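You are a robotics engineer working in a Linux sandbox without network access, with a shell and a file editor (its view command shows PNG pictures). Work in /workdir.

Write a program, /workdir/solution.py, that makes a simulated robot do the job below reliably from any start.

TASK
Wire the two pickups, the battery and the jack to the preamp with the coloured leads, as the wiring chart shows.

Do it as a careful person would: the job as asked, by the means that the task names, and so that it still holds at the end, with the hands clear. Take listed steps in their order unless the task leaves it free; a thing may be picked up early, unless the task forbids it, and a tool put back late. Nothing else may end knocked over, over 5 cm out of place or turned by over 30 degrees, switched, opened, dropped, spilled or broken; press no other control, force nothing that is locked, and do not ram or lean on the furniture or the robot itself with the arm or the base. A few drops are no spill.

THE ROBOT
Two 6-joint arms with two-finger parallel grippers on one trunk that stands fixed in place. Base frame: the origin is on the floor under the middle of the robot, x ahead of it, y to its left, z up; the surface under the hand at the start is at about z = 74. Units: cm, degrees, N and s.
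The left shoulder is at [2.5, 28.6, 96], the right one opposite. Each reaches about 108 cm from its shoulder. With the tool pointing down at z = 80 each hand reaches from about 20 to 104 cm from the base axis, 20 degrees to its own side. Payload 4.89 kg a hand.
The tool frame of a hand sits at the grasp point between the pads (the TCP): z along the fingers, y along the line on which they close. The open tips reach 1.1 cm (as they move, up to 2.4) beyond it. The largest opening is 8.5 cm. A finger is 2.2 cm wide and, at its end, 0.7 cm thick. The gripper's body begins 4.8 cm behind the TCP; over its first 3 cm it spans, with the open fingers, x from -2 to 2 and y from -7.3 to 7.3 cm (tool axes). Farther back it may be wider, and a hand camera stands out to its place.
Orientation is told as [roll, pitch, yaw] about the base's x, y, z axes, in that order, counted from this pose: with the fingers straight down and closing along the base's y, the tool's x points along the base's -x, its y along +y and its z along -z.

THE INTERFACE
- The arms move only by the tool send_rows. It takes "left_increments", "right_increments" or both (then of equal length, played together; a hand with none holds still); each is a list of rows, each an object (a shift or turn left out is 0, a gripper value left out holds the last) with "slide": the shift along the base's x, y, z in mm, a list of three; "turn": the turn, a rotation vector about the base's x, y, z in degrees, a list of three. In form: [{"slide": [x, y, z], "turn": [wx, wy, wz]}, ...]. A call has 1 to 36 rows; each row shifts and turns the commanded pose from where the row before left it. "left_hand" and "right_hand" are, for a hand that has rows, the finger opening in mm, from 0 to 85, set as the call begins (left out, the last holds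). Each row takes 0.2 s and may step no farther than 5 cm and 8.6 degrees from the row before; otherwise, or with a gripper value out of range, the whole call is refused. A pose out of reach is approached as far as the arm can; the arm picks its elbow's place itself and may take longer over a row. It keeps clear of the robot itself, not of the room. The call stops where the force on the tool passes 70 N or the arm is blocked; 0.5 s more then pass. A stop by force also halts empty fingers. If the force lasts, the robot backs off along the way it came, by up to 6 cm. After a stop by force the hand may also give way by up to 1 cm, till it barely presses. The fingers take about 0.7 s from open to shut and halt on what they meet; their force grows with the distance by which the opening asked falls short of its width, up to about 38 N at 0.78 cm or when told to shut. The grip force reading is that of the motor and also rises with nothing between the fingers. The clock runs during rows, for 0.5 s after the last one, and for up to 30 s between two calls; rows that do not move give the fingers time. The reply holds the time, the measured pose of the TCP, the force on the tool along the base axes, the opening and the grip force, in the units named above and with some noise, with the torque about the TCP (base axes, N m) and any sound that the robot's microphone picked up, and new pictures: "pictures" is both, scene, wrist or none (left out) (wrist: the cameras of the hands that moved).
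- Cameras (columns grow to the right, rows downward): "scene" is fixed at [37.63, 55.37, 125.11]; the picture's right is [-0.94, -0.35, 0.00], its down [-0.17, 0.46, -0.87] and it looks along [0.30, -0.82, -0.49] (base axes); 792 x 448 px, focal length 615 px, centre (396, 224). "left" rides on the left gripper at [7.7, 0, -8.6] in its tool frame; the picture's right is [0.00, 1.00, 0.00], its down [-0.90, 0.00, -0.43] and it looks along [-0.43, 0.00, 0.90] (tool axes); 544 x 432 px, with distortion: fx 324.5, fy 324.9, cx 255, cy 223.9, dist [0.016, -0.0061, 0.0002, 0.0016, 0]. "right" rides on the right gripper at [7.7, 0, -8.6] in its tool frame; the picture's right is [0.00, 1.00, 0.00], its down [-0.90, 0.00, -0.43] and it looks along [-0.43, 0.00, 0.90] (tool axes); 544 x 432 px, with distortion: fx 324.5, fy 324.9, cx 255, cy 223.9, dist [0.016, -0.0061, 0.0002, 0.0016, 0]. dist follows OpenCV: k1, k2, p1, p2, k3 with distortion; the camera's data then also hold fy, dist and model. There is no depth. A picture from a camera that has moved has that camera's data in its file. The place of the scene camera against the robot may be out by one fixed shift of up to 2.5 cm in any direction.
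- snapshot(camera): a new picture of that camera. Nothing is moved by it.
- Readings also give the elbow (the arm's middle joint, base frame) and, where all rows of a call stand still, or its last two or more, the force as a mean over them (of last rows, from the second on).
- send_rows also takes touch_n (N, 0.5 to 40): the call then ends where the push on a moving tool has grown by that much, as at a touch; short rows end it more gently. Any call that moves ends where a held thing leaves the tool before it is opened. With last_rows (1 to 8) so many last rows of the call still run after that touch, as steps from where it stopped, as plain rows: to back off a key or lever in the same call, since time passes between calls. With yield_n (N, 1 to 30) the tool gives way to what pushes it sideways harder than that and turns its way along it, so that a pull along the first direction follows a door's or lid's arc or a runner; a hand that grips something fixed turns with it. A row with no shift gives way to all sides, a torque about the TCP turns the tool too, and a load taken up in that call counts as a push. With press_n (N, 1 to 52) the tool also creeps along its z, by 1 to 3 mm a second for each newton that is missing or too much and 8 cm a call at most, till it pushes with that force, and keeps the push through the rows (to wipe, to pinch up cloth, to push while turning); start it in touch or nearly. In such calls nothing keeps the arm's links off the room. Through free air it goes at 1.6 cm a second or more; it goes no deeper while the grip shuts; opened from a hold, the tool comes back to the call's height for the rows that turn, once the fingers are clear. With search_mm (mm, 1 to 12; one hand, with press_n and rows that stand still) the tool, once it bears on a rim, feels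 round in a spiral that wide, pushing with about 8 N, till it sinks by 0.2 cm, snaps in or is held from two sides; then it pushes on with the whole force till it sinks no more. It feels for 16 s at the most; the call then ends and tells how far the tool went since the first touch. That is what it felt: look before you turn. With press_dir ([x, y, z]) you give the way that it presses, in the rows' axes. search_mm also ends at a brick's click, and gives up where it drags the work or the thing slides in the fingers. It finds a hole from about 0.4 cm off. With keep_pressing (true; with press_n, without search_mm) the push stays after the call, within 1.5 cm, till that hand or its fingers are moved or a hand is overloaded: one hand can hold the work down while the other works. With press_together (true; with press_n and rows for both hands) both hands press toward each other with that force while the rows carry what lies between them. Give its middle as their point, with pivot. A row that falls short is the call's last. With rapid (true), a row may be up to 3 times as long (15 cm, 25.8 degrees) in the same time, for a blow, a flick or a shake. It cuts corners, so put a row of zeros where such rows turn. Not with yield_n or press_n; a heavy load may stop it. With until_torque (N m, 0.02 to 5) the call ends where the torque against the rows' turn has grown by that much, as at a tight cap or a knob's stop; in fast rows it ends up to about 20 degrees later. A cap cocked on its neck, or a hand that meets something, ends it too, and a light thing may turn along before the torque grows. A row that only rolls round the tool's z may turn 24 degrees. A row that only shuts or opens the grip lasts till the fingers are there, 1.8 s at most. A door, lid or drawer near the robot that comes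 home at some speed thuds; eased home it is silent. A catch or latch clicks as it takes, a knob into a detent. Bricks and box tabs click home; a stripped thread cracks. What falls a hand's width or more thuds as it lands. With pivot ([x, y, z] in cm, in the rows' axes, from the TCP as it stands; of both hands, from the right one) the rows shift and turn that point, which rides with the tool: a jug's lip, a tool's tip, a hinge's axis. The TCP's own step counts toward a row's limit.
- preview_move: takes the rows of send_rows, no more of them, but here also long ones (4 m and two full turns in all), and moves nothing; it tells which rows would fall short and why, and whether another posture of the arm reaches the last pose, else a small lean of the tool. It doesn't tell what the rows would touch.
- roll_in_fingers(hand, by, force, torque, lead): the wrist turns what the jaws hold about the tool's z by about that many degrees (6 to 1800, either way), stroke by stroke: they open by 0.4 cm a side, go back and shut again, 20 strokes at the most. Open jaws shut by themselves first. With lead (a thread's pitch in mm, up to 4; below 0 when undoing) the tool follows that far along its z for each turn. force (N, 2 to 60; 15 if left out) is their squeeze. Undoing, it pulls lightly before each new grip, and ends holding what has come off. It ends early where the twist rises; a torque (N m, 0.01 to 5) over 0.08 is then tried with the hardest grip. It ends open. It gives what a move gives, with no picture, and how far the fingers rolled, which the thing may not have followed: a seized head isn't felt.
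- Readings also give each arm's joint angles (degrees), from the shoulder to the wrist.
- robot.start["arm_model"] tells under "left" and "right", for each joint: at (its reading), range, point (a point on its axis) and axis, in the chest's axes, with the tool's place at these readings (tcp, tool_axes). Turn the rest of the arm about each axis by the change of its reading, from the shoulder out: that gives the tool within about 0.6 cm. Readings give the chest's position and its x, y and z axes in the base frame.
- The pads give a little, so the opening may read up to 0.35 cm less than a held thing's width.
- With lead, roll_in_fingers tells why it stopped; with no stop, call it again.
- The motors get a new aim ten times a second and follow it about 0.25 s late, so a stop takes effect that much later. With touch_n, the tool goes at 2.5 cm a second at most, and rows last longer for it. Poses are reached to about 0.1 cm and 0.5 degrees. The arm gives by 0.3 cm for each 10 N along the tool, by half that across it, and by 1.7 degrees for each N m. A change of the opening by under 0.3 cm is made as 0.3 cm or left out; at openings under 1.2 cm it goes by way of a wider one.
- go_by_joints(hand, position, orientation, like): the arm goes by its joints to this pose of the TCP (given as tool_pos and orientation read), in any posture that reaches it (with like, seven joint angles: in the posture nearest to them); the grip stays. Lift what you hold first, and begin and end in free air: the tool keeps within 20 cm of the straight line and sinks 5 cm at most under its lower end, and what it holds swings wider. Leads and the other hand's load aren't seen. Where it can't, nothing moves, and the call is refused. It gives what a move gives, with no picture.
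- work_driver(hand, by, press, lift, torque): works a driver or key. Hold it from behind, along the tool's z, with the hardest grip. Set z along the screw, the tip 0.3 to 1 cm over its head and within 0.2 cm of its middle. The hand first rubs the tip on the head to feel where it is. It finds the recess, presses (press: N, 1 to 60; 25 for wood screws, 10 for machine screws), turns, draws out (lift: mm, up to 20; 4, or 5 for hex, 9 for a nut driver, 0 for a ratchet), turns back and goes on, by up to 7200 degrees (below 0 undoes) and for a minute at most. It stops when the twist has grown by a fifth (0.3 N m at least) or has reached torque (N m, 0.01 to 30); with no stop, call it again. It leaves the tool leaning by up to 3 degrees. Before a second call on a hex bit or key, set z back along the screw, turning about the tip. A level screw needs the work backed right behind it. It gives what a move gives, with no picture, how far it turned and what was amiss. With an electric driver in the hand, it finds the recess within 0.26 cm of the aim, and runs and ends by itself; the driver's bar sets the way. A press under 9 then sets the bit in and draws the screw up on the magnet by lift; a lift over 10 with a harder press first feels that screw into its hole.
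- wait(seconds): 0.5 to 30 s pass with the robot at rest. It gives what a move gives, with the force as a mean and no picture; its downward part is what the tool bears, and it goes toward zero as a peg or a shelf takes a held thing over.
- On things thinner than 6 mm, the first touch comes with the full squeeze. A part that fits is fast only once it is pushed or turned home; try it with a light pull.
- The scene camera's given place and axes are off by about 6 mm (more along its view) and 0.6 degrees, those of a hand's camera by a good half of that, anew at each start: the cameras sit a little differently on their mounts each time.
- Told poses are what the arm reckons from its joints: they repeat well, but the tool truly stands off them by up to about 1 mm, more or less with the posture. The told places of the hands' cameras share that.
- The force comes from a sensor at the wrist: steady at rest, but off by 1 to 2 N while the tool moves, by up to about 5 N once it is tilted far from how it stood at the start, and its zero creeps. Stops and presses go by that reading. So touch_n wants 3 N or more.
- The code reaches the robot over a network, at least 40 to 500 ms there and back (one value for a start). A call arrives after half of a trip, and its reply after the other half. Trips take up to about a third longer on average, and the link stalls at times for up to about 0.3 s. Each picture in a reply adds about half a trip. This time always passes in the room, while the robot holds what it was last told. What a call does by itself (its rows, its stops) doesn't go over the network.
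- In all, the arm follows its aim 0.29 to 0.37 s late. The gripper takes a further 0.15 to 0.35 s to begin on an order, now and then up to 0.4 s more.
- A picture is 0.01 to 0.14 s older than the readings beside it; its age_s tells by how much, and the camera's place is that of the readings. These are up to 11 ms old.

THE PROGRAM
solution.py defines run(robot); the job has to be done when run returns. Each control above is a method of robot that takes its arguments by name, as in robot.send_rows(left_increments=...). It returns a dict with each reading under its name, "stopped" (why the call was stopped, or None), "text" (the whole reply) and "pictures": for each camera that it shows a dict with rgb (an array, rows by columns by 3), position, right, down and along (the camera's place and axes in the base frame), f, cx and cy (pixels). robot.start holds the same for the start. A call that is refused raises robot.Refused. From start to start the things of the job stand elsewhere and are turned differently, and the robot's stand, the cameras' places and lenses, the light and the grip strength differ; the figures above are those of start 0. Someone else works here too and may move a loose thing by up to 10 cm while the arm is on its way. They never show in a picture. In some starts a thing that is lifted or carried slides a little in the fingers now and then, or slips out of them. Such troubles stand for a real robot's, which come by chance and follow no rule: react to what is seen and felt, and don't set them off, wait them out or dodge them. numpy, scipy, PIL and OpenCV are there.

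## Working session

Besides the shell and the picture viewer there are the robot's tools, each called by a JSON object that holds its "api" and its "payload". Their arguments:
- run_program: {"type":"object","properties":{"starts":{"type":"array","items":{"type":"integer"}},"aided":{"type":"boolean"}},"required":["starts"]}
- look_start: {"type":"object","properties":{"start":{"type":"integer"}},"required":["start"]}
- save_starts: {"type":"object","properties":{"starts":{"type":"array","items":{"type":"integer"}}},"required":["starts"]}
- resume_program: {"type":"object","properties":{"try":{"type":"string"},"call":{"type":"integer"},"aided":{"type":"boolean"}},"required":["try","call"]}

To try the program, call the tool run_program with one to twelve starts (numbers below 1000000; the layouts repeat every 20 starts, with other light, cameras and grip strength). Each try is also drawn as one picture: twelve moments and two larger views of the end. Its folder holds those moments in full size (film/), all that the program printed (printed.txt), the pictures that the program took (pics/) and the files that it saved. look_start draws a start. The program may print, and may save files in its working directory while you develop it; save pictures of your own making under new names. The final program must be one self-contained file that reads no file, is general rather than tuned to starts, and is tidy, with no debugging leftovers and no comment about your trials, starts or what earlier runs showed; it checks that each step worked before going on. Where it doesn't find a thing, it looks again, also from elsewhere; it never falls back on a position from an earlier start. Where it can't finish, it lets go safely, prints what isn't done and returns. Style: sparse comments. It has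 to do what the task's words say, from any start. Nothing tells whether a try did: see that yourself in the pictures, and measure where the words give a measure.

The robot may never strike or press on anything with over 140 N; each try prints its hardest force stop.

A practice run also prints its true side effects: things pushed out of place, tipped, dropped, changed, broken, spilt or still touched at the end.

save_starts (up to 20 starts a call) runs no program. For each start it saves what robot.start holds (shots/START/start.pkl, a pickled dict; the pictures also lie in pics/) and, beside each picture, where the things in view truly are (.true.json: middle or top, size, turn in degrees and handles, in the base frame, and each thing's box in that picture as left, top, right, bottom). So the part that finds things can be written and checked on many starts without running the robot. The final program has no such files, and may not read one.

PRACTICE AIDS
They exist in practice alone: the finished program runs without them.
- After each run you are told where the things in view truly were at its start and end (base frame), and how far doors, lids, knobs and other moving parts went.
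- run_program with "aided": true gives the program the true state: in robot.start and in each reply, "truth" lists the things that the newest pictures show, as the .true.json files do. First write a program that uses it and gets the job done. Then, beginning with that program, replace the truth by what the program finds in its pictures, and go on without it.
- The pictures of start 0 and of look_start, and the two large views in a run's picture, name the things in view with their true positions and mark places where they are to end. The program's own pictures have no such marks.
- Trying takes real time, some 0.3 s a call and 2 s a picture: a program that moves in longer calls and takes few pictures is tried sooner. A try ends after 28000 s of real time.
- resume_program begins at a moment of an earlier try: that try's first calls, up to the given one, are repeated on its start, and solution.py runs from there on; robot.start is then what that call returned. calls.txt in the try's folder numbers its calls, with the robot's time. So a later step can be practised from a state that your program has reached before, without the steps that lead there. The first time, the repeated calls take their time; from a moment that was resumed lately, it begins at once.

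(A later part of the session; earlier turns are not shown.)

View /workdir/tmp/m.png

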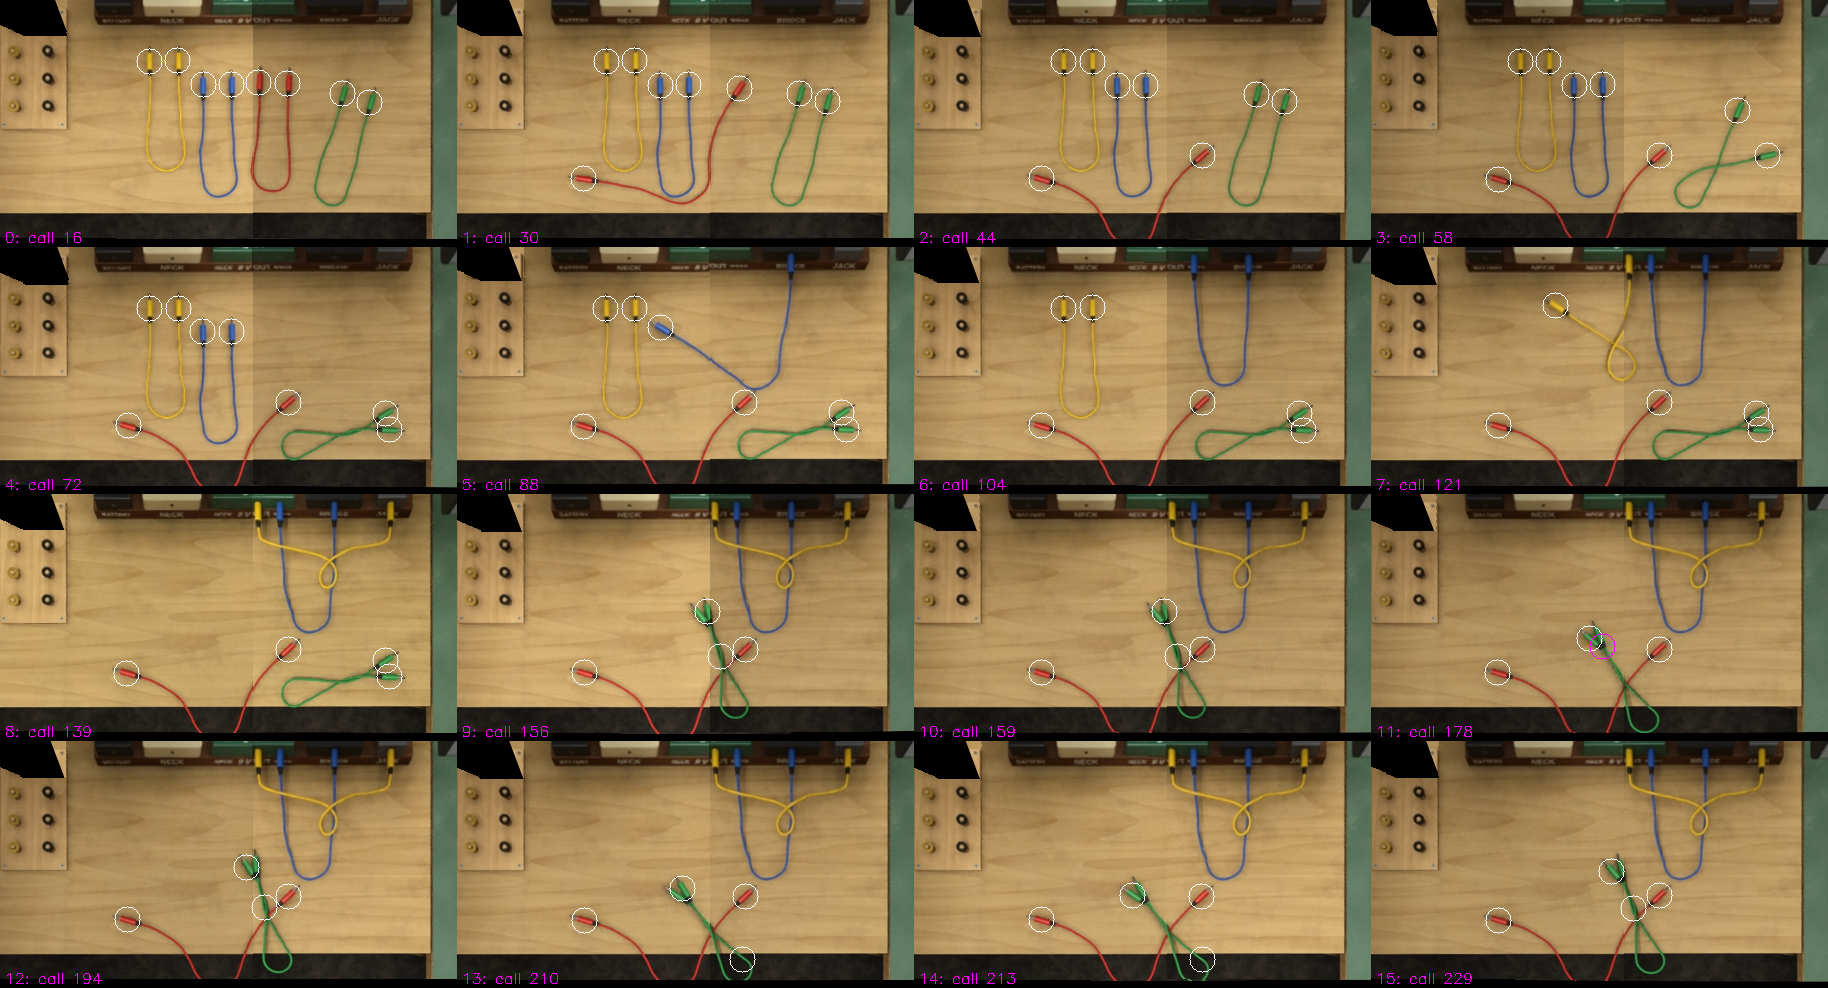

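```bash
cd /workdir && cat src/a_head.py src/b_see.py
```

```text
"""Wires the pickups, the battery and the jack to the preamp. Lengths in cm, angles in degrees."""
from dataclasses import dataclass
from functools import cached_property

import cv2
import numpy as np
from scipy.optimize import least_squares
from scipy.spatial.transform import Rotation

# The wiring chart: the two sockets of each lead.
WIRING = {
    "red": ("battery", "preamp 9 V"),
    "green": ("neck pickup", "preamp NECK"),
    "blue": ("bridge pickup", "preamp BRIDGE"),
    "yellow": ("jack", "preamp OUT"),
}
COLOURS = {name: colour for colour, names in WIRING.items() for name in names}

# Board frame: on the table under the middle of the preamp's face, x into the sockets, y to the left.
# For each socket: its y, and how its hole and its rim stand out from the face round it.
SOCKETS = {
    "jack": (-22.2, -0.6, 0.6),
    "bridge pickup": (-13.5, -0.2, 1.0),
    "preamp BRIDGE": (-5.1, -0.4, 1.0),
    "preamp OUT": (-1.7, -0.4, 1.0),
    "preamp 9 V": (1.7, -0.4, 1.0),
    "preamp NECK": (5.1, -0.4, 1.0),
    "neck pickup": (13.5, -1.0, -0.2),
    "battery": (22.5, -0.2, 1.0),
}
SOCKET_HEIGHT = 3.27
HOLE_RADIUS, RIM_RADIUS = 0.185, 0.245

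# Patches of the board: x range, y range, height, and log colour against the bench (red/green, blue/green, green).
BOARD_PATCHES = [
    ((0.3, 5.7), (-7.1, 7.1), 4.7, (-0.8, 0.25, -0.5)),
    ((0.3, 3.4), (9.4, 17.6), 4.3, (-0.15, 0.25, 0.3)),
    ((0.3, 3.4), (-17.6, -9.4), 4.3, (-0.2, 0.45, -1.1)),
    ((0.3, 2.9), (20.2, 24.8), 4.6, (-0.2, 0.5, -1.1)),
    ((0.3, 2.9), (-24.2, -20.2), 4.6, (-0.25, 0.5, -0.5)),
    ((-0.2, -0.2), (-25.5, 25.5), 0.4, (0.35, 0.0, -1.1)),
    ((-0.2, -0.2), (-25.5, 25.5), 1.9, (0.35, 0.0, -1.1)),
    ((-3.0, -0.6), (-25.5, 25.5), 0.0, (0.0, 0.0, 0.0)),
]

# Log colour of each lead against the bench: red/green and blue/green.
HUES = {"red": (0.8, 0.22), "green": (-0.88, -0.18), "blue": (-0.62, 0.86), "yellow": (-0.1, -0.6)}

# Along a plug, from its middle toward the pin.
BOOT_END, BODY_BACK, BODY_FRONT, PIN_TIP = -2.5, -1.5, 1.1, 2.5
BODY_RADIUS, BOOT_RADIUS, CORD_RADIUS = 0.5, 0.36, 0.18
CORD_LENGTH, CORD_STEP = 33.0, 0.75

UP = np.array([0.0, 0.0, 1.0])


def lead_span(colour):
    first, second = WIRING[colour]
    return abs(SOCKETS[first][0] - SOCKETS[second][0])


def heading(yaw):
    return Rotation.from_euler("z", yaw, degrees=True).as_matrix()


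def wrap(angle):
    return (angle + 180) % 360 - 180


def grid(*axes):
    return np.stack(np.meshgrid(*axes, indexing="ij"), -1)


def lattice(*axes):
    return grid(*axes).reshape(-1, len(axes))


def span(low, high, step):
    return np.linspace(low, high, int(round((high - low) / step)) + 1)


def placed(points, poses):
    """Points of a thing's own frame in the base frame, for each pose (x, y, z, yaw)."""
    poses = np.asarray(poses, float)[..., None, :]
    cos, sin = np.cos(np.radians(poses[..., 3])), np.sin(np.radians(poses[..., 3]))
    x, y, z = np.atleast_2d(points).T
    return poses[..., :3] + np.stack([cos * x - sin * y, sin * x + cos * y, z + 0 * cos], -1)


def ahead(pose, along):
    return np.concatenate([placed([along, 0, 0], pose)[..., 0, :], pose[..., 3:]], -1)


def distance(a, b):
    """Seen from above."""
    return np.linalg.norm(a[..., :2] - b[..., :2], axis=-1)


def climb(score, pose, steps, rounds):
    """The pose near the given one with the best score, by ever finer grids."""
    offsets = lattice(*[np.arange(-2, 3) * step if step else [0.0] for step in steps])
    for level in range(rounds):
        poses = pose + offsets / 2 ** level
        scores = score(poses)
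        pose = poses[scores.argmax()]
    return pose, scores.max()


class Camera:
    """What has been learnt about a hand's camera."""

    def __init__(self):
        self.mount = np.zeros(6)
        self.bench = np.array([200.0, 160.0, 103.0])


class View:
    """One picture of a hand's camera."""

    def __init__(self, picture, camera, opening=8.5):
        self.picture, self.camera, self.opening = picture, camera, opening
        self.rgb = picture["rgb"].astype(np.float32)
        self.told_axes = Rotation.from_matrix(np.column_stack([picture[k] for k in ("right", "down", "along")]))

    def pose(self, mount=None):
        mount = self.camera.mount if mount is None else mount
        axes = self.told_axes * Rotation.from_rotvec(mount[3:], degrees=True)
        return self.picture["position"] + self.told_axes.apply(mount[:3]), axes.as_matrix()

    def project(self, points, mount=None):
        origin, axes = self.pose(mount)
        local = (np.asarray(points) - origin) @ axes
        x, y = np.moveaxis(np.clip(local[..., :2] / np.maximum(local[..., 2:], 0.1), -1.5, 1.5), -1, 0)
        lens = self.picture
        k1, k2, p1, p2, k3 = lens.get("dist", np.zeros(5))
        r2 = x * x + y * y
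        radial = 1 + r2 * (k1 + r2 * (k2 + r2 * k3))
        u = x * radial + 2 * p1 * x * y + p2 * (r2 + 2 * x * x)
        v = y * radial + 2 * p2 * x * y + p1 * (r2 + 2 * y * y)
        return np.stack([lens["f"] * u + lens["cx"], lens.get("fy", lens["f"]) * v + lens["cy"]], -1)

    def sample(self, layer, points):
        pixels = self.project(points).astype(np.float32)
        flat = np.resize(pixels, (pixels.size // 2000 + 1, 1000, 2))
        values = cv2.remap(layer, flat, None, cv2.INTER_LINEAR).reshape(-1, *layer.shape[2:])
        return values[:pixels.size // 2].reshape(*pixels.shape[:-1], *layer.shape[2:])

    def on_level(self, point, height):
        """The place at that height which the picture shows in line with the point."""
        origin, _ = self.pose()
        return origin + (point - origin) * (height - origin[2]) / (point[2] - origin[2])

    @cached_property
    def clear(self):
        """1 where the fingers don't hide the room."""
        mask = np.ones(self.rgb.shape[:2], np.float32)
        lens, half = self.picture, self.opening / 2
        tip = 2.5 - 1.3 * (self.opening / 8.5) ** 3
        for side in (-1, 1):
            corners = np.array([(x, side * y, z) for x in (-1.4, 1.4) for y, z in
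                                ((half - 0.3, tip), (half + 1.3, tip), (half - 0.3, -3.0), (half + 5.0, -3.0))])
            local = (corners - [7.7, 0, -8.6]) @ np.array([[0, 1, 0], [-0.902, 0, -0.431], [-0.431, 0, 0.902]]).T
            pixels = local[:, :2] / local[:, 2:] * lens["f"] + [lens["cx"], lens["cy"]]
            cv2.fillConvexPoly(mask, cv2.convexHull(pixels.astype(np.int32)), 0.0)
        return mask

    @cached_property
    def tint(self):
        """Log colour against the bench: red/green, blue/green and green."""
        floor = 0.05 * self.camera.bench[1]
        log = np.log((cv2.GaussianBlur(self.rgb, (0, 0), 0.6) + floor) / (self.camera.bench + floor))
        red, green, blue = np.moveaxis(log, -1, 0)
        return np.stack([red - green, blue - green, green], -1).astype(np.float32)

    @cached_property
    def surround(self):
        small = cv2.resize(self.picture["rgb"], None, fx=0.25, fy=0.25, interpolation=cv2.INTER_AREA)
        return cv2.resize(cv2.medianBlur(small, 17), self.rgb.shape[1::-1]).astype(np.float32) + 1

    @cached_property
    def dark(self):
        return np.clip((0.8 - self.rgb.max(-1) / self.surround.max(-1)) / 0.5, 0, 1)

    @cached_property
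    def hues(self):
        """For each lead, how much of each pixel shows its colour."""
        layers = {}
        for colour, hue in HUES.items():
            hue = np.array(hue, np.float32)
            along = self.tint[..., :2] @ hue / (hue @ hue)
            across = np.abs(self.tint[..., :2] @ np.array([hue[1], -hue[0]])) / (hue @ hue)
            layers[colour] = np.clip((along - 0.15) / 0.6, 0, 1) * np.clip(2 - 4 * across / np.maximum(along, 0.5), 0, 1)
        lit = self.rgb[..., :2].sum(-1) / self.surround[..., :2].sum(-1)
        layers["yellow"] *= np.clip((lit - 0.6) / 0.3, 0, 1)
        return layers

    @cached_property
    def clutter(self):
        """1 where something other than the bare bench shows."""
        return np.clip((np.linalg.norm(self.tint[..., :2], axis=-1) - 0.16) / 0.2, 0, 1)

    def foreign(self, colour):
        return np.max([layer for other, layer in self.hues.items() if other != colour], 0)


class Board:
    """The board's pose, fitted together with the cameras' mounts to sightings of its sockets and touches on the table."""

    def __init__(self, pose):
        self.pose = np.array(pose, float)
        self.guess = self.pose.copy()
        self.sightings, self.touches = [], []

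    @property
    def table(self):
        return self.pose[2]

    @property
    def yaw(self):
        return self.pose[3]

    def to_base(self, point):
        return self.pose[:3] + np.asarray(point, float) @ heading(self.yaw).T

    def to_board(self, point):
        return (point - self.pose[:3]) @ heading(self.yaw)

    def socket(self, name):
        return self.to_base([0, SOCKETS[name][0], SOCKET_HEIGHT])

    def seat(self, name):
        """The pose of a plug that is home in the socket."""
        return np.array([*self.to_base([-BODY_FRONT, SOCKETS[name][0], SOCKET_HEIGHT]), self.yaw])

    def rim_match(self, view, name, reach, step=0.025):
        """How well the picture fits the socket at each shift (y, z) over its face."""
        origin, _ = view.pose()
        centre = self.socket(name)
        _, hole, rim = SOCKETS[name]
        near, wide = span(-0.375, 0.375, step), span(-0.375 - reach, 0.375 + reach, step)
        radius = np.linalg.norm(grid(near, near), axis=-1)
        pattern = np.select([radius < HOLE_RADIUS, radius < RIM_RADIUS], [hole, rim]).astype(np.float32)
        patch = view.sample(view.rgb, centre + grid([0.0], wide, wide)[0] @ heading(self.yaw).T) @ np.float32([1, 0.2, 0.5])
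        pixel = np.linalg.norm(centre - origin) / view.picture["f"] / step
        patterns = [cv2.GaussianBlur(pattern, (0, 0), blur * pixel) for blur in (0.7, 1.3)]
        return np.max([cv2.matchTemplate(patch, p, cv2.TM_CCOEFF_NORMED) for p in patterns], 0)

    def shows(self, view, name):
        centre = self.socket(name)
        sight = centre - view.pose()[0]
        face_on = sight @ heading(self.yaw)[:, 0] / np.linalg.norm(sight)
        return face_on > 0.45 and view.sample(view.clear, centre + lattice([0], [-0.5, 0.5], [-0.5, 0.5])).min() > 0.99

    def find_socket(self, view, name, reach, shift=(0, 0)):
        """Where on its face the picture shows the socket, within reach of the given shift."""
        wide = reach + np.abs(shift).max()
        match = self.rim_match(view, name, wide)
        shifts = grid(*[np.linspace(-wide, wide, len(match))] * 2)
        allowed = np.linalg.norm(shifts - shift, axis=-1) < reach - 0.03
        i, j = np.unravel_index(np.where(allowed, match, -1).argmax(), match.shape)
        near = match[i - 1:i + 2, j - 1:j + 2]
        if match[i, j] < max(0.6, near.max()):
            return None
        fine = np.array([(a - c) / (2 * (a - 2 * b + c) - 1e-9) for a, b, c in (near[:, 1], near[1])])
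        return self.socket(name) + heading(self.yaw) @ [0, *(shifts[i, j] + fine * 2 * wide / (len(match) - 1))]

    def sight(self, view, reach):
        """Takes in the sockets that the picture shows, and tells how many."""
        names = [name for name in SOCKETS if self.shows(view, name)]
        if len(names) < 2:
            return 0
        total = sum(self.rim_match(view, name, reach).clip(0.2, 1) for name in names)
        shift = (np.array(np.unravel_index(total.argmax(), total.shape)) / (len(total) - 1) * 2 - 1) * reach
        found = {name: self.find_socket(view, name, 0.3, shift) for name in names}
        pixels = {name: view.project(point) for name, point in found.items() if point is not None}
        if len(pixels) < 2:
            return 0
        self.sightings.append((view, pixels))
        self.fit()
        return len(pixels)

    def fit(self):
        cameras = list({id(view.camera): view.camera for view, _ in self.sightings}.values())

        def errors(values):
            pose, mounts = values[:4], values[4:].reshape(-1, 6)
            parts = [(pose - self.guess) / [2, 2, 0.4, 3], mounts.ravel() / 0.3, (pose[2] - np.array(self.touches)) / 0.06]
            for view, pixels in self.sightings:
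                points = placed([[0, SOCKETS[name][0], SOCKET_HEIGHT] for name in pixels], pose)
                parts.append((view.project(points, mounts[cameras.index(view.camera)]) - list(pixels.values())).ravel() / 0.6)
            return np.concatenate(parts)

        values = least_squares(errors, np.concatenate([self.pose] + [c.mount for c in cameras]), loss="soft_l1", f_scale=2).x
        self.pose = values[:4]
        for camera, mount in zip(cameras, values[4:].reshape(-1, 6)):
            camera.mount = mount


def find_board(view, table):
    """Rough pose of the board, and the share of the colours' variation that it explains."""
    points, tints = [], []
    for xs, ys, height, tint in BOARD_PATCHES:
        patch = lattice(span(*xs, 1.2), span(*ys, 1.5), [height])
        points.append(patch)
        tints.append(np.tile(tint, (len(patch), 1)))
    points, tints = np.vstack(points), np.vstack(tints).astype(np.float32)
    layer = np.dstack([cv2.GaussianBlur(view.tint, (0, 0), 1.5), view.clear])

    def score(poses):
        seen = view.sample(layer, placed(points, poses))
        misfit = ((seen[..., :3] - tints) ** 2 @ np.float32([4, 4, 1])).clip(0, 1)
        return (seen[..., 3] * (1 - misfit) + (1 - seen[..., 3]) * 0.35).mean(-1)

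    poses = lattice(span(55, 100, 1.0), span(-30, 30, 2.0), [table], span(-20, 20, 4.0))
    best = poses[np.concatenate([score(part) for part in np.array_split(poses, 20)]).argmax()]
    return climb(score, best, (0.5, 1.0, 0, 2.0), 4)


def plug_score(view, colour, poses):
    """How well a level plug at each pose fits the picture: about 1 at best."""
    def mean(layer, along, aside, height):
        return view.sample(layer, placed(lattice(along, aside, [height]), poses)).mean(-1)

    hue = view.hues[colour]
    body = mean(hue, span(BODY_BACK + 0.1, BODY_FRONT - 0.1, 0.2), [-0.33, 0, 0.33], 0.3)
    boot = mean(view.dark * (1 - hue), span(BOOT_END + 0.15, BODY_BACK - 0.1, 0.15), [-0.13, 0.13], 0.25)
    cord = mean(hue, span(BOOT_END - 0.6, BOOT_END - 0.2, 0.2), [0], 0.0)
    flanks = mean(hue, span(BODY_BACK, BODY_FRONT, 0.65), [-0.75, 0.75], 0.0)
    ahead = mean(hue, span(BODY_FRONT + 0.1, BODY_FRONT + 0.9, 0.2), [-0.15, 0.15], 0.4)
    return np.sqrt(body * (0.1 + 0.75 * boot + 0.15 * cord)) * body - 0.3 * flanks - 0.3 * ahead


def find_plugs(view, colour, places):
    """Score and pose of the plugs of that colour that lie at some of the places, the clearest first."""
    disc = lattice([-0.3, 0, 0.3], [-0.3, 0, 0.3], [0.3])
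    places = places[view.sample(view.hues[colour] * view.clear, places[:, None] + disc).mean(-1) > 0.5]
    plugs = []
    if len(places):
        yaws = span(-180, 165, 15)
        poses = np.column_stack([np.repeat(places, len(yaws), 0), np.tile(yaws, len(places))])
        scores = np.concatenate([plug_score(view, colour, part) for part in np.array_split(poses, len(poses) // 5000 + 1)])
        while scores.max() > 0.2 and len(plugs) < 5:
            start = poses[scores.argmax()]
            pose, score = climb(lambda p: plug_score(view, colour, p), start, (0.15, 0.15, 0, 5), 3)
            scores[(distance(poses, start) < 0.9) & (np.abs(wrap(poses[:, 3] - start[3])) < 120)] = 0
            if score > 0.35 and not any(distance(pose, p) < 0.9 and abs(wrap(pose[3] - p[3])) < 120 for _, p in plugs):
                plugs.append((score, pose))
    return sorted(plugs, key=lambda plug: -plug[0])


def trace_cord(view, colour, pose):
    """Poses along the cord that leaves the plug at that pose, each heading back toward the plug."""
    turns = span(-28, 28, 7)
    paths = ahead(pose, BOOT_END)[None, None]
    scores = np.zeros(1)
    for _ in range(round(CORD_LENGTH / CORD_STEP)):
        poses = np.repeat(paths[:, -1], len(turns), 0)
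        bends = np.tile(turns, len(paths))
        poses[:, 3] += bends
        points = placed(lattice([-0.5 * CORD_STEP, -CORD_STEP], [0], [0]), poses)
        poses[:, :3] = points[:, 1]
        scores = np.repeat(scores, len(turns)) + view.sample(view.hues[colour], points).mean(-1) - (bends / 70) ** 2
        order = np.argsort(-scores)
        _, first = np.unique(np.round(poses[order] / [0.2, 0.2, 1, 10]), axis=0, return_index=True)
        kept = order[np.sort(first)[:150]]
        paths, scores = np.concatenate([paths[kept // len(turns)], poses[kept, None]], 1), scores[kept]
    return paths[0]


def cord_score(view, colour, poses):
    def mean(aside):
        return view.sample(view.hues[colour], placed(lattice(span(-1.1, 1.1, 0.275), aside, [0]), poses)).mean(-1)

    return mean([-0.12, 0, 0.12]) - 0.5 * mean([-0.35, 0.35])


def crowding(views, colour, pose):
    """How much lies in the way of fingers that come down round the pose: 0 to 1."""
    along = span(-1.2, 1.2, 0.3)
    space = placed(lattice(along, span(-1.6, 1.6, 0.2), span(0, 3.2, 0.4)), pose)
    soles = placed(lattice(along, [-1.6, -1.35, -1.1, 1.1, 1.35, 1.6], [0]), pose)
    found = []
    for points, layer in ((space, lambda view: view.foreign(colour)), (soles, lambda view: view.clutter)):
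        seen = np.array([view.sample(view.clear, points) > 0.99 for view in views])
        taken = np.where(seen, [view.sample(layer(view), points) for view in views], 1).min(0) * seen.any(0)
        found.append(np.sort(taken)[-3:].mean())
    return max(found)


def body_shifts(view, colour, pose):
    """How far ahead of their places at that pose the picture shows the two ends of a plug's body."""
    shifts = span(-1.8, 1.8, 0.03)

    def steps(along, height):
        hue = view.sample(view.hues[colour], placed(lattice(along + shifts, [-0.15, 0, 0.15], [height]), pose))
        return np.convolve(hue.reshape(-1, 3).mean(-1), np.r_[np.ones(12), 0, -np.ones(12)], "valid")

    return shifts[12 + steps(BODY_BACK, BOOT_RADIUS).argmax()], shifts[12 + steps(BODY_FRONT, BODY_RADIUS).argmin()]


def body_cover(view, layer, pose, aside=(-0.2, 0, 0.2)):
    return view.sample(layer, placed(lattice(span(BODY_BACK + 0.3, BODY_FRONT - 0.3, 0.1), aside, [0.4]), pose)).mean()


def body_shows(view, colour, pose):
    hue = view.hues[colour] * view.clear
    return body_cover(view, hue, pose) - body_cover(view, hue, pose, (-1.1, 1.1)) > 0.35
```

```bash
cd /workdir && cat src/c_scene.py src/d_arm.py
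```

```text
@dataclass(eq=False)
class End:
    """A loose end of a lead: its plug's pose, and its cord from there on. A hidden plug is placed by its cord."""
    colour: str
    plug: np.ndarray
    cord: np.ndarray
    seen: bool = True

    @property
    def middle(self):
        return self.cord[len(self.cord) // 2]


class Scene:
    """The leads as some pictures from above show them."""

    def __init__(self, board, views, seated):
        self.board, self.views = board, views
        self.open = {colour: [name for name in names if name not in seated] for colour, names in WIRING.items()}
        self.ends = {colour: self.find_ends(colour) for colour, names in self.open.items() if names}

    def find_ends(self, colour):
        board, count = self.board, len(self.open[colour])
        places = board.to_base(lattice(span(-33, -0.7, 0.3), span(-36, 45, 0.3), [BODY_RADIUS]))
        seats = [board.seat(name) for name in WIRING[colour] if name not in self.open[colour]]
        found = []
        for view in self.views:
            for score, plug in find_plugs(view, colour, places):
                on_board = board.to_board(ahead(plug, BOOT_END)[:3])[0] > -0.3
                if not on_board and all(distance(view.on_level(seat[:3], plug[2]), plug) > 2 for seat in seats):
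                    shown, cord = self.follow(view, colour, plug)
                    if shown > 0.2:
                        found.append((score + shown, End(colour, plug, cord)))
        ends = []
        for _, end in sorted(found, key=lambda item: -item[0]):
            if len(ends) < count and not any(self.same(end, other) for other in ends):
                ends.append(end)
        known = seats + [end.plug for end in ends]
        if len(known) == 1:
            _, cord = max((self.follow(view, colour, known[0]) for view in self.views), key=lambda item: item[0])
            cord = cord[::-1] + [0, 0, 0, 180]
            ends.append(End(colour, ahead(cord[0], -BOOT_END), cord, seen=False))
        return ends

    @staticmethod
    def same(end, other):
        gap = distance(end.plug, other.plug)
        return gap < 0.9 or gap < 3 and distance(end.cord[:12], other.cord[:12]).max() < 1.2 or \
            gap < 1.6 and abs(wrap(end.plug[3] - other.plug[3])) > 150

    def follow(self, view, colour, plug):
        cord = trace_cord(view, colour, np.append(view.on_level(plug[:3], self.board.table + 0.25), plug[3]))
        on_bench = self.board.to_board(cord[:, :3])[:, 0] < 0
        return np.mean(view.sample(view.hues[colour], cord[:, :3]) * on_bench), cord

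    def other_plug(self, end):
        seats = [self.board.seat(name) for name in WIRING[end.colour] if name not in self.open[end.colour]]
        return (seats + [other.plug for other in self.ends[end.colour] if other is not end])[0]

    def buried(self, colour):
        """The length of the lead's cord over which other leads lie."""
        cord = self.ends[colour][0].cord
        points = placed(lattice(span(-CORD_STEP, 0, 0.15), [-0.15, 0, 0.15], [0]), cord).reshape(-1, 3, 3)
        lengths = []
        for view in self.views:
            own, foreign = (view.sample(layer, points).max(-1) for layer in (view.hues[colour], view.foreign(colour)))
            lengths.append(0.125 * np.sum((own < 0.25) & (foreign > 0.4)))
        return max(lengths)

    def room(self, end, points):
        """For each point, how far it is from things that stay when that end is taken up, and from the bench's edge."""
        step, corner = 0.25, np.array([-40.0, -40.0])
        cells = self.board.to_base(grid(span(-40, 0, step), span(-40, 50, step), [0.25])[:, :, 0])

        def cell(places):
            return np.clip(np.round((self.board.to_board(places[..., :3])[..., :2] - corner) / step), 0, np.array(cells.shape[:2]) - 1).astype(np.int32)

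        seen, taken = np.zeros((2, *cells.shape[:2]), bool)
        for view in self.views:
            own = cv2.dilate(view.hues[end.colour], np.ones((5, 5))) > 0.2
            clear = view.sample(view.clear, cells) > 0.99
            seen |= clear
            taken |= clear & (view.sample(view.clutter * ~own, cells) > 0.4)
        taken = (taken | ~seen).astype(np.uint8)
        off_bench = cv2.morphologyEx(taken, cv2.MORPH_OPEN, np.ones((11, 11)))
        cv2.polylines(taken, [cell(end.cord[len(end.cord) // 2:])[:, ::-1].copy()], False, 1)
        cv2.line(taken, *cell(placed(lattice([BOOT_END, PIN_TIP], [0], [0]), self.other_plug(end)))[:, ::-1].tolist(), 1, 4)
        rows, columns = np.moveaxis(cell(points), -1, 0)
        return [step * cv2.distanceTransform(1 - mask, cv2.DIST_L2, 5)[rows, columns] for mask in (taken, off_bench)]

def tool_axes(pose):
    """A hand's pose is x, y, z, yaw, and the tilt of its fingers forward."""
    return Rotation.from_euler("yz", [180 - pose[4], pose[3]], degrees=True)


class Arm:
    def __init__(self, robot, name):
        self.robot, self.name = robot, name
        self.side = 1 if name == "left" else -1
        self.camera = Camera()
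        self.reply = robot.start
        self.base = np.array(robot.start["chest position"]) + robot.start["arm_model"][name]["point"][0]
        self.aim, self.aim_axes = self.position, self.axes
        self.aim_weight = 1
        self.yaw = self.reading("orientation")[2]
        self.opening = self.width

    def reading(self, key):
        return np.array(self.reply[f"{self.name}_{key}"], float)

    @property
    def position(self):
        return self.reading("tool_pos")

    @property
    def axes(self):
        return Rotation.from_euler("xyz", self.reading("orientation"), degrees=True) * tool_axes(np.zeros(5))

    @property
    def force(self):
        return self.reading("mean force" if f"{self.name}_mean force" in self.reply else "ft_force")

    @property
    def width(self):
        return float(self.reading("gripper_width"))

    @property
    def clicked(self):
        return any(line.startswith("heard") and "snap" in line for line in self.reply["text"].splitlines())

    @property
    def pose(self):
        """The commanded pose."""
        _, pitch, yaw = (self.aim_axes * tool_axes(np.zeros(5)).inv()).as_euler("xyz", degrees=True)
        return np.array([*self.aim, self.yaw + wrap(yaw - self.yaw), -pitch])

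    def shifted(self, shift):
        return self.pose + [*shift, 0, 0]

    def margin(self, pose):
        """How far the arm is from full stretch at that pose; below 0 if it or the wrist can't get there."""
        fingers = tool_axes(pose).apply(UP)
        wrist = pose[:3] - 24.2 * fingers - self.base
        bearing = np.degrees(np.arctan2(wrist[1], wrist[0]) + self.side * np.arcsin(13.4 / max(np.hypot(*wrist[:2]), 14)))
        across = heading(bearing)[:, 1]
        forward = np.cross(fingers, across)
        stretch = np.linalg.norm(wrist + 13.4 * self.side * across - 10.0 * forward / np.linalg.norm(forward))
        return min(80.7 - stretch, stretch - 25, 170 - abs(pose[3] - bearing), 32 + self.side * pose[1])

    def turned(self, pose):
        """The same pose with the yaw that suits the wrist."""
        return max((pose + [0, 0, 0, wrap(pose[3]) - pose[3] + turn, 0] for turn in (0, -360, 360)), key=self.margin)

    def nearest(self, pose):
        """The pose, drawn toward the shoulder till it is within reach."""
        inward = np.r_[(self.base - pose[:3])[:2] / distance(self.base, pose), 0, 0, 0]
        poses = [self.turned(pose + step * inward) for step in range(25)]
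        return next((near for near in poses if self.margin(near) > 0), poses[0])

    def move(self, *poses, speed=20.0, opening=None, rest=0, picture=False, **options):
        """Goes through the poses in straight lines, and tells whether it got to the last one."""
        path, last = [], self.pose
        for pose in poses:
            rows = max(np.linalg.norm((pose - last)[:3]) / (0.2 * speed), np.linalg.norm((pose - last)[3:]) / 7.5, 1)
            path.extend(np.linspace(last, pose, int(np.ceil(rows)) + 1)[1:])
            last = pose
        path.extend([last] * max(rest, 2 * picture))
        if opening is not None:
            self.opening = opening
            options[f"{self.name}_hand"] = 10 * opening
        while path:
            part, path = path[:36], path[36:]
            if picture and not path:
                options["pictures"] = "wrist"
            if not self.play(part, options):
                return False
        return True

    def play(self, path, options):
        rows, place, axes = [], self.aim, self.aim_axes
        for pose in path:
            turn = (tool_axes(pose) * axes.inv()).as_rotvec(degrees=True)
            rows.append({"slide": (10 * (pose[:3] - place)).round(4).tolist(), "turn": turn.round(4).tolist()})
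            place, axes = pose[:3], tool_axes(pose)
        self.reply = self.robot.send_rows(**{f"{self.name}_increments": rows}, **options)
        arrived = not self.reply["stopped"] and "out of reach" not in self.reply["text"]
        if arrived:
            self.yaw = path[-1][3]
        else:
            self.yaw = min(path, key=lambda pose: np.linalg.norm(pose[:3] - self.position) +
                           10 * (tool_axes(pose).inv() * self.axes).magnitude())[3]
        # The commanded pose isn't told: it is taken from the readings after a stop, then averaged while unloaded.
        self.aim_weight = min(self.aim_weight + 1, 8) if arrived else 1
        gain = 1 / self.aim_weight if not arrived or np.linalg.norm(self.force) < 3 else 0
        self.aim = place + gain * (self.position - place)
        self.aim_axes = Rotation.from_rotvec(gain * (self.axes * axes.inv()).as_rotvec()) * axes
        return arrived

    def grip(self, opening, **options):
        return self.move(opening=opening, rest=4, **options)

    def view(self):
        """The picture of the last call, or a new one if that is missing or badly exposed."""
        picture = (self.reply.get("pictures") or {}).get(self.name)
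        for _ in range(6):
            if picture is not None:
                if np.percentile(picture["rgb"][::4, ::4, 1], 90) > 0.4 * self.camera.bench[1]:
                    break
            picture = self.robot.snapshot(camera=self.name)["pictures"][self.name]
        return View(picture, self.camera, self.width)

    def look(self, *poses, **options):
        self.move(*poses, picture=True, **options)
        return self.view()
```

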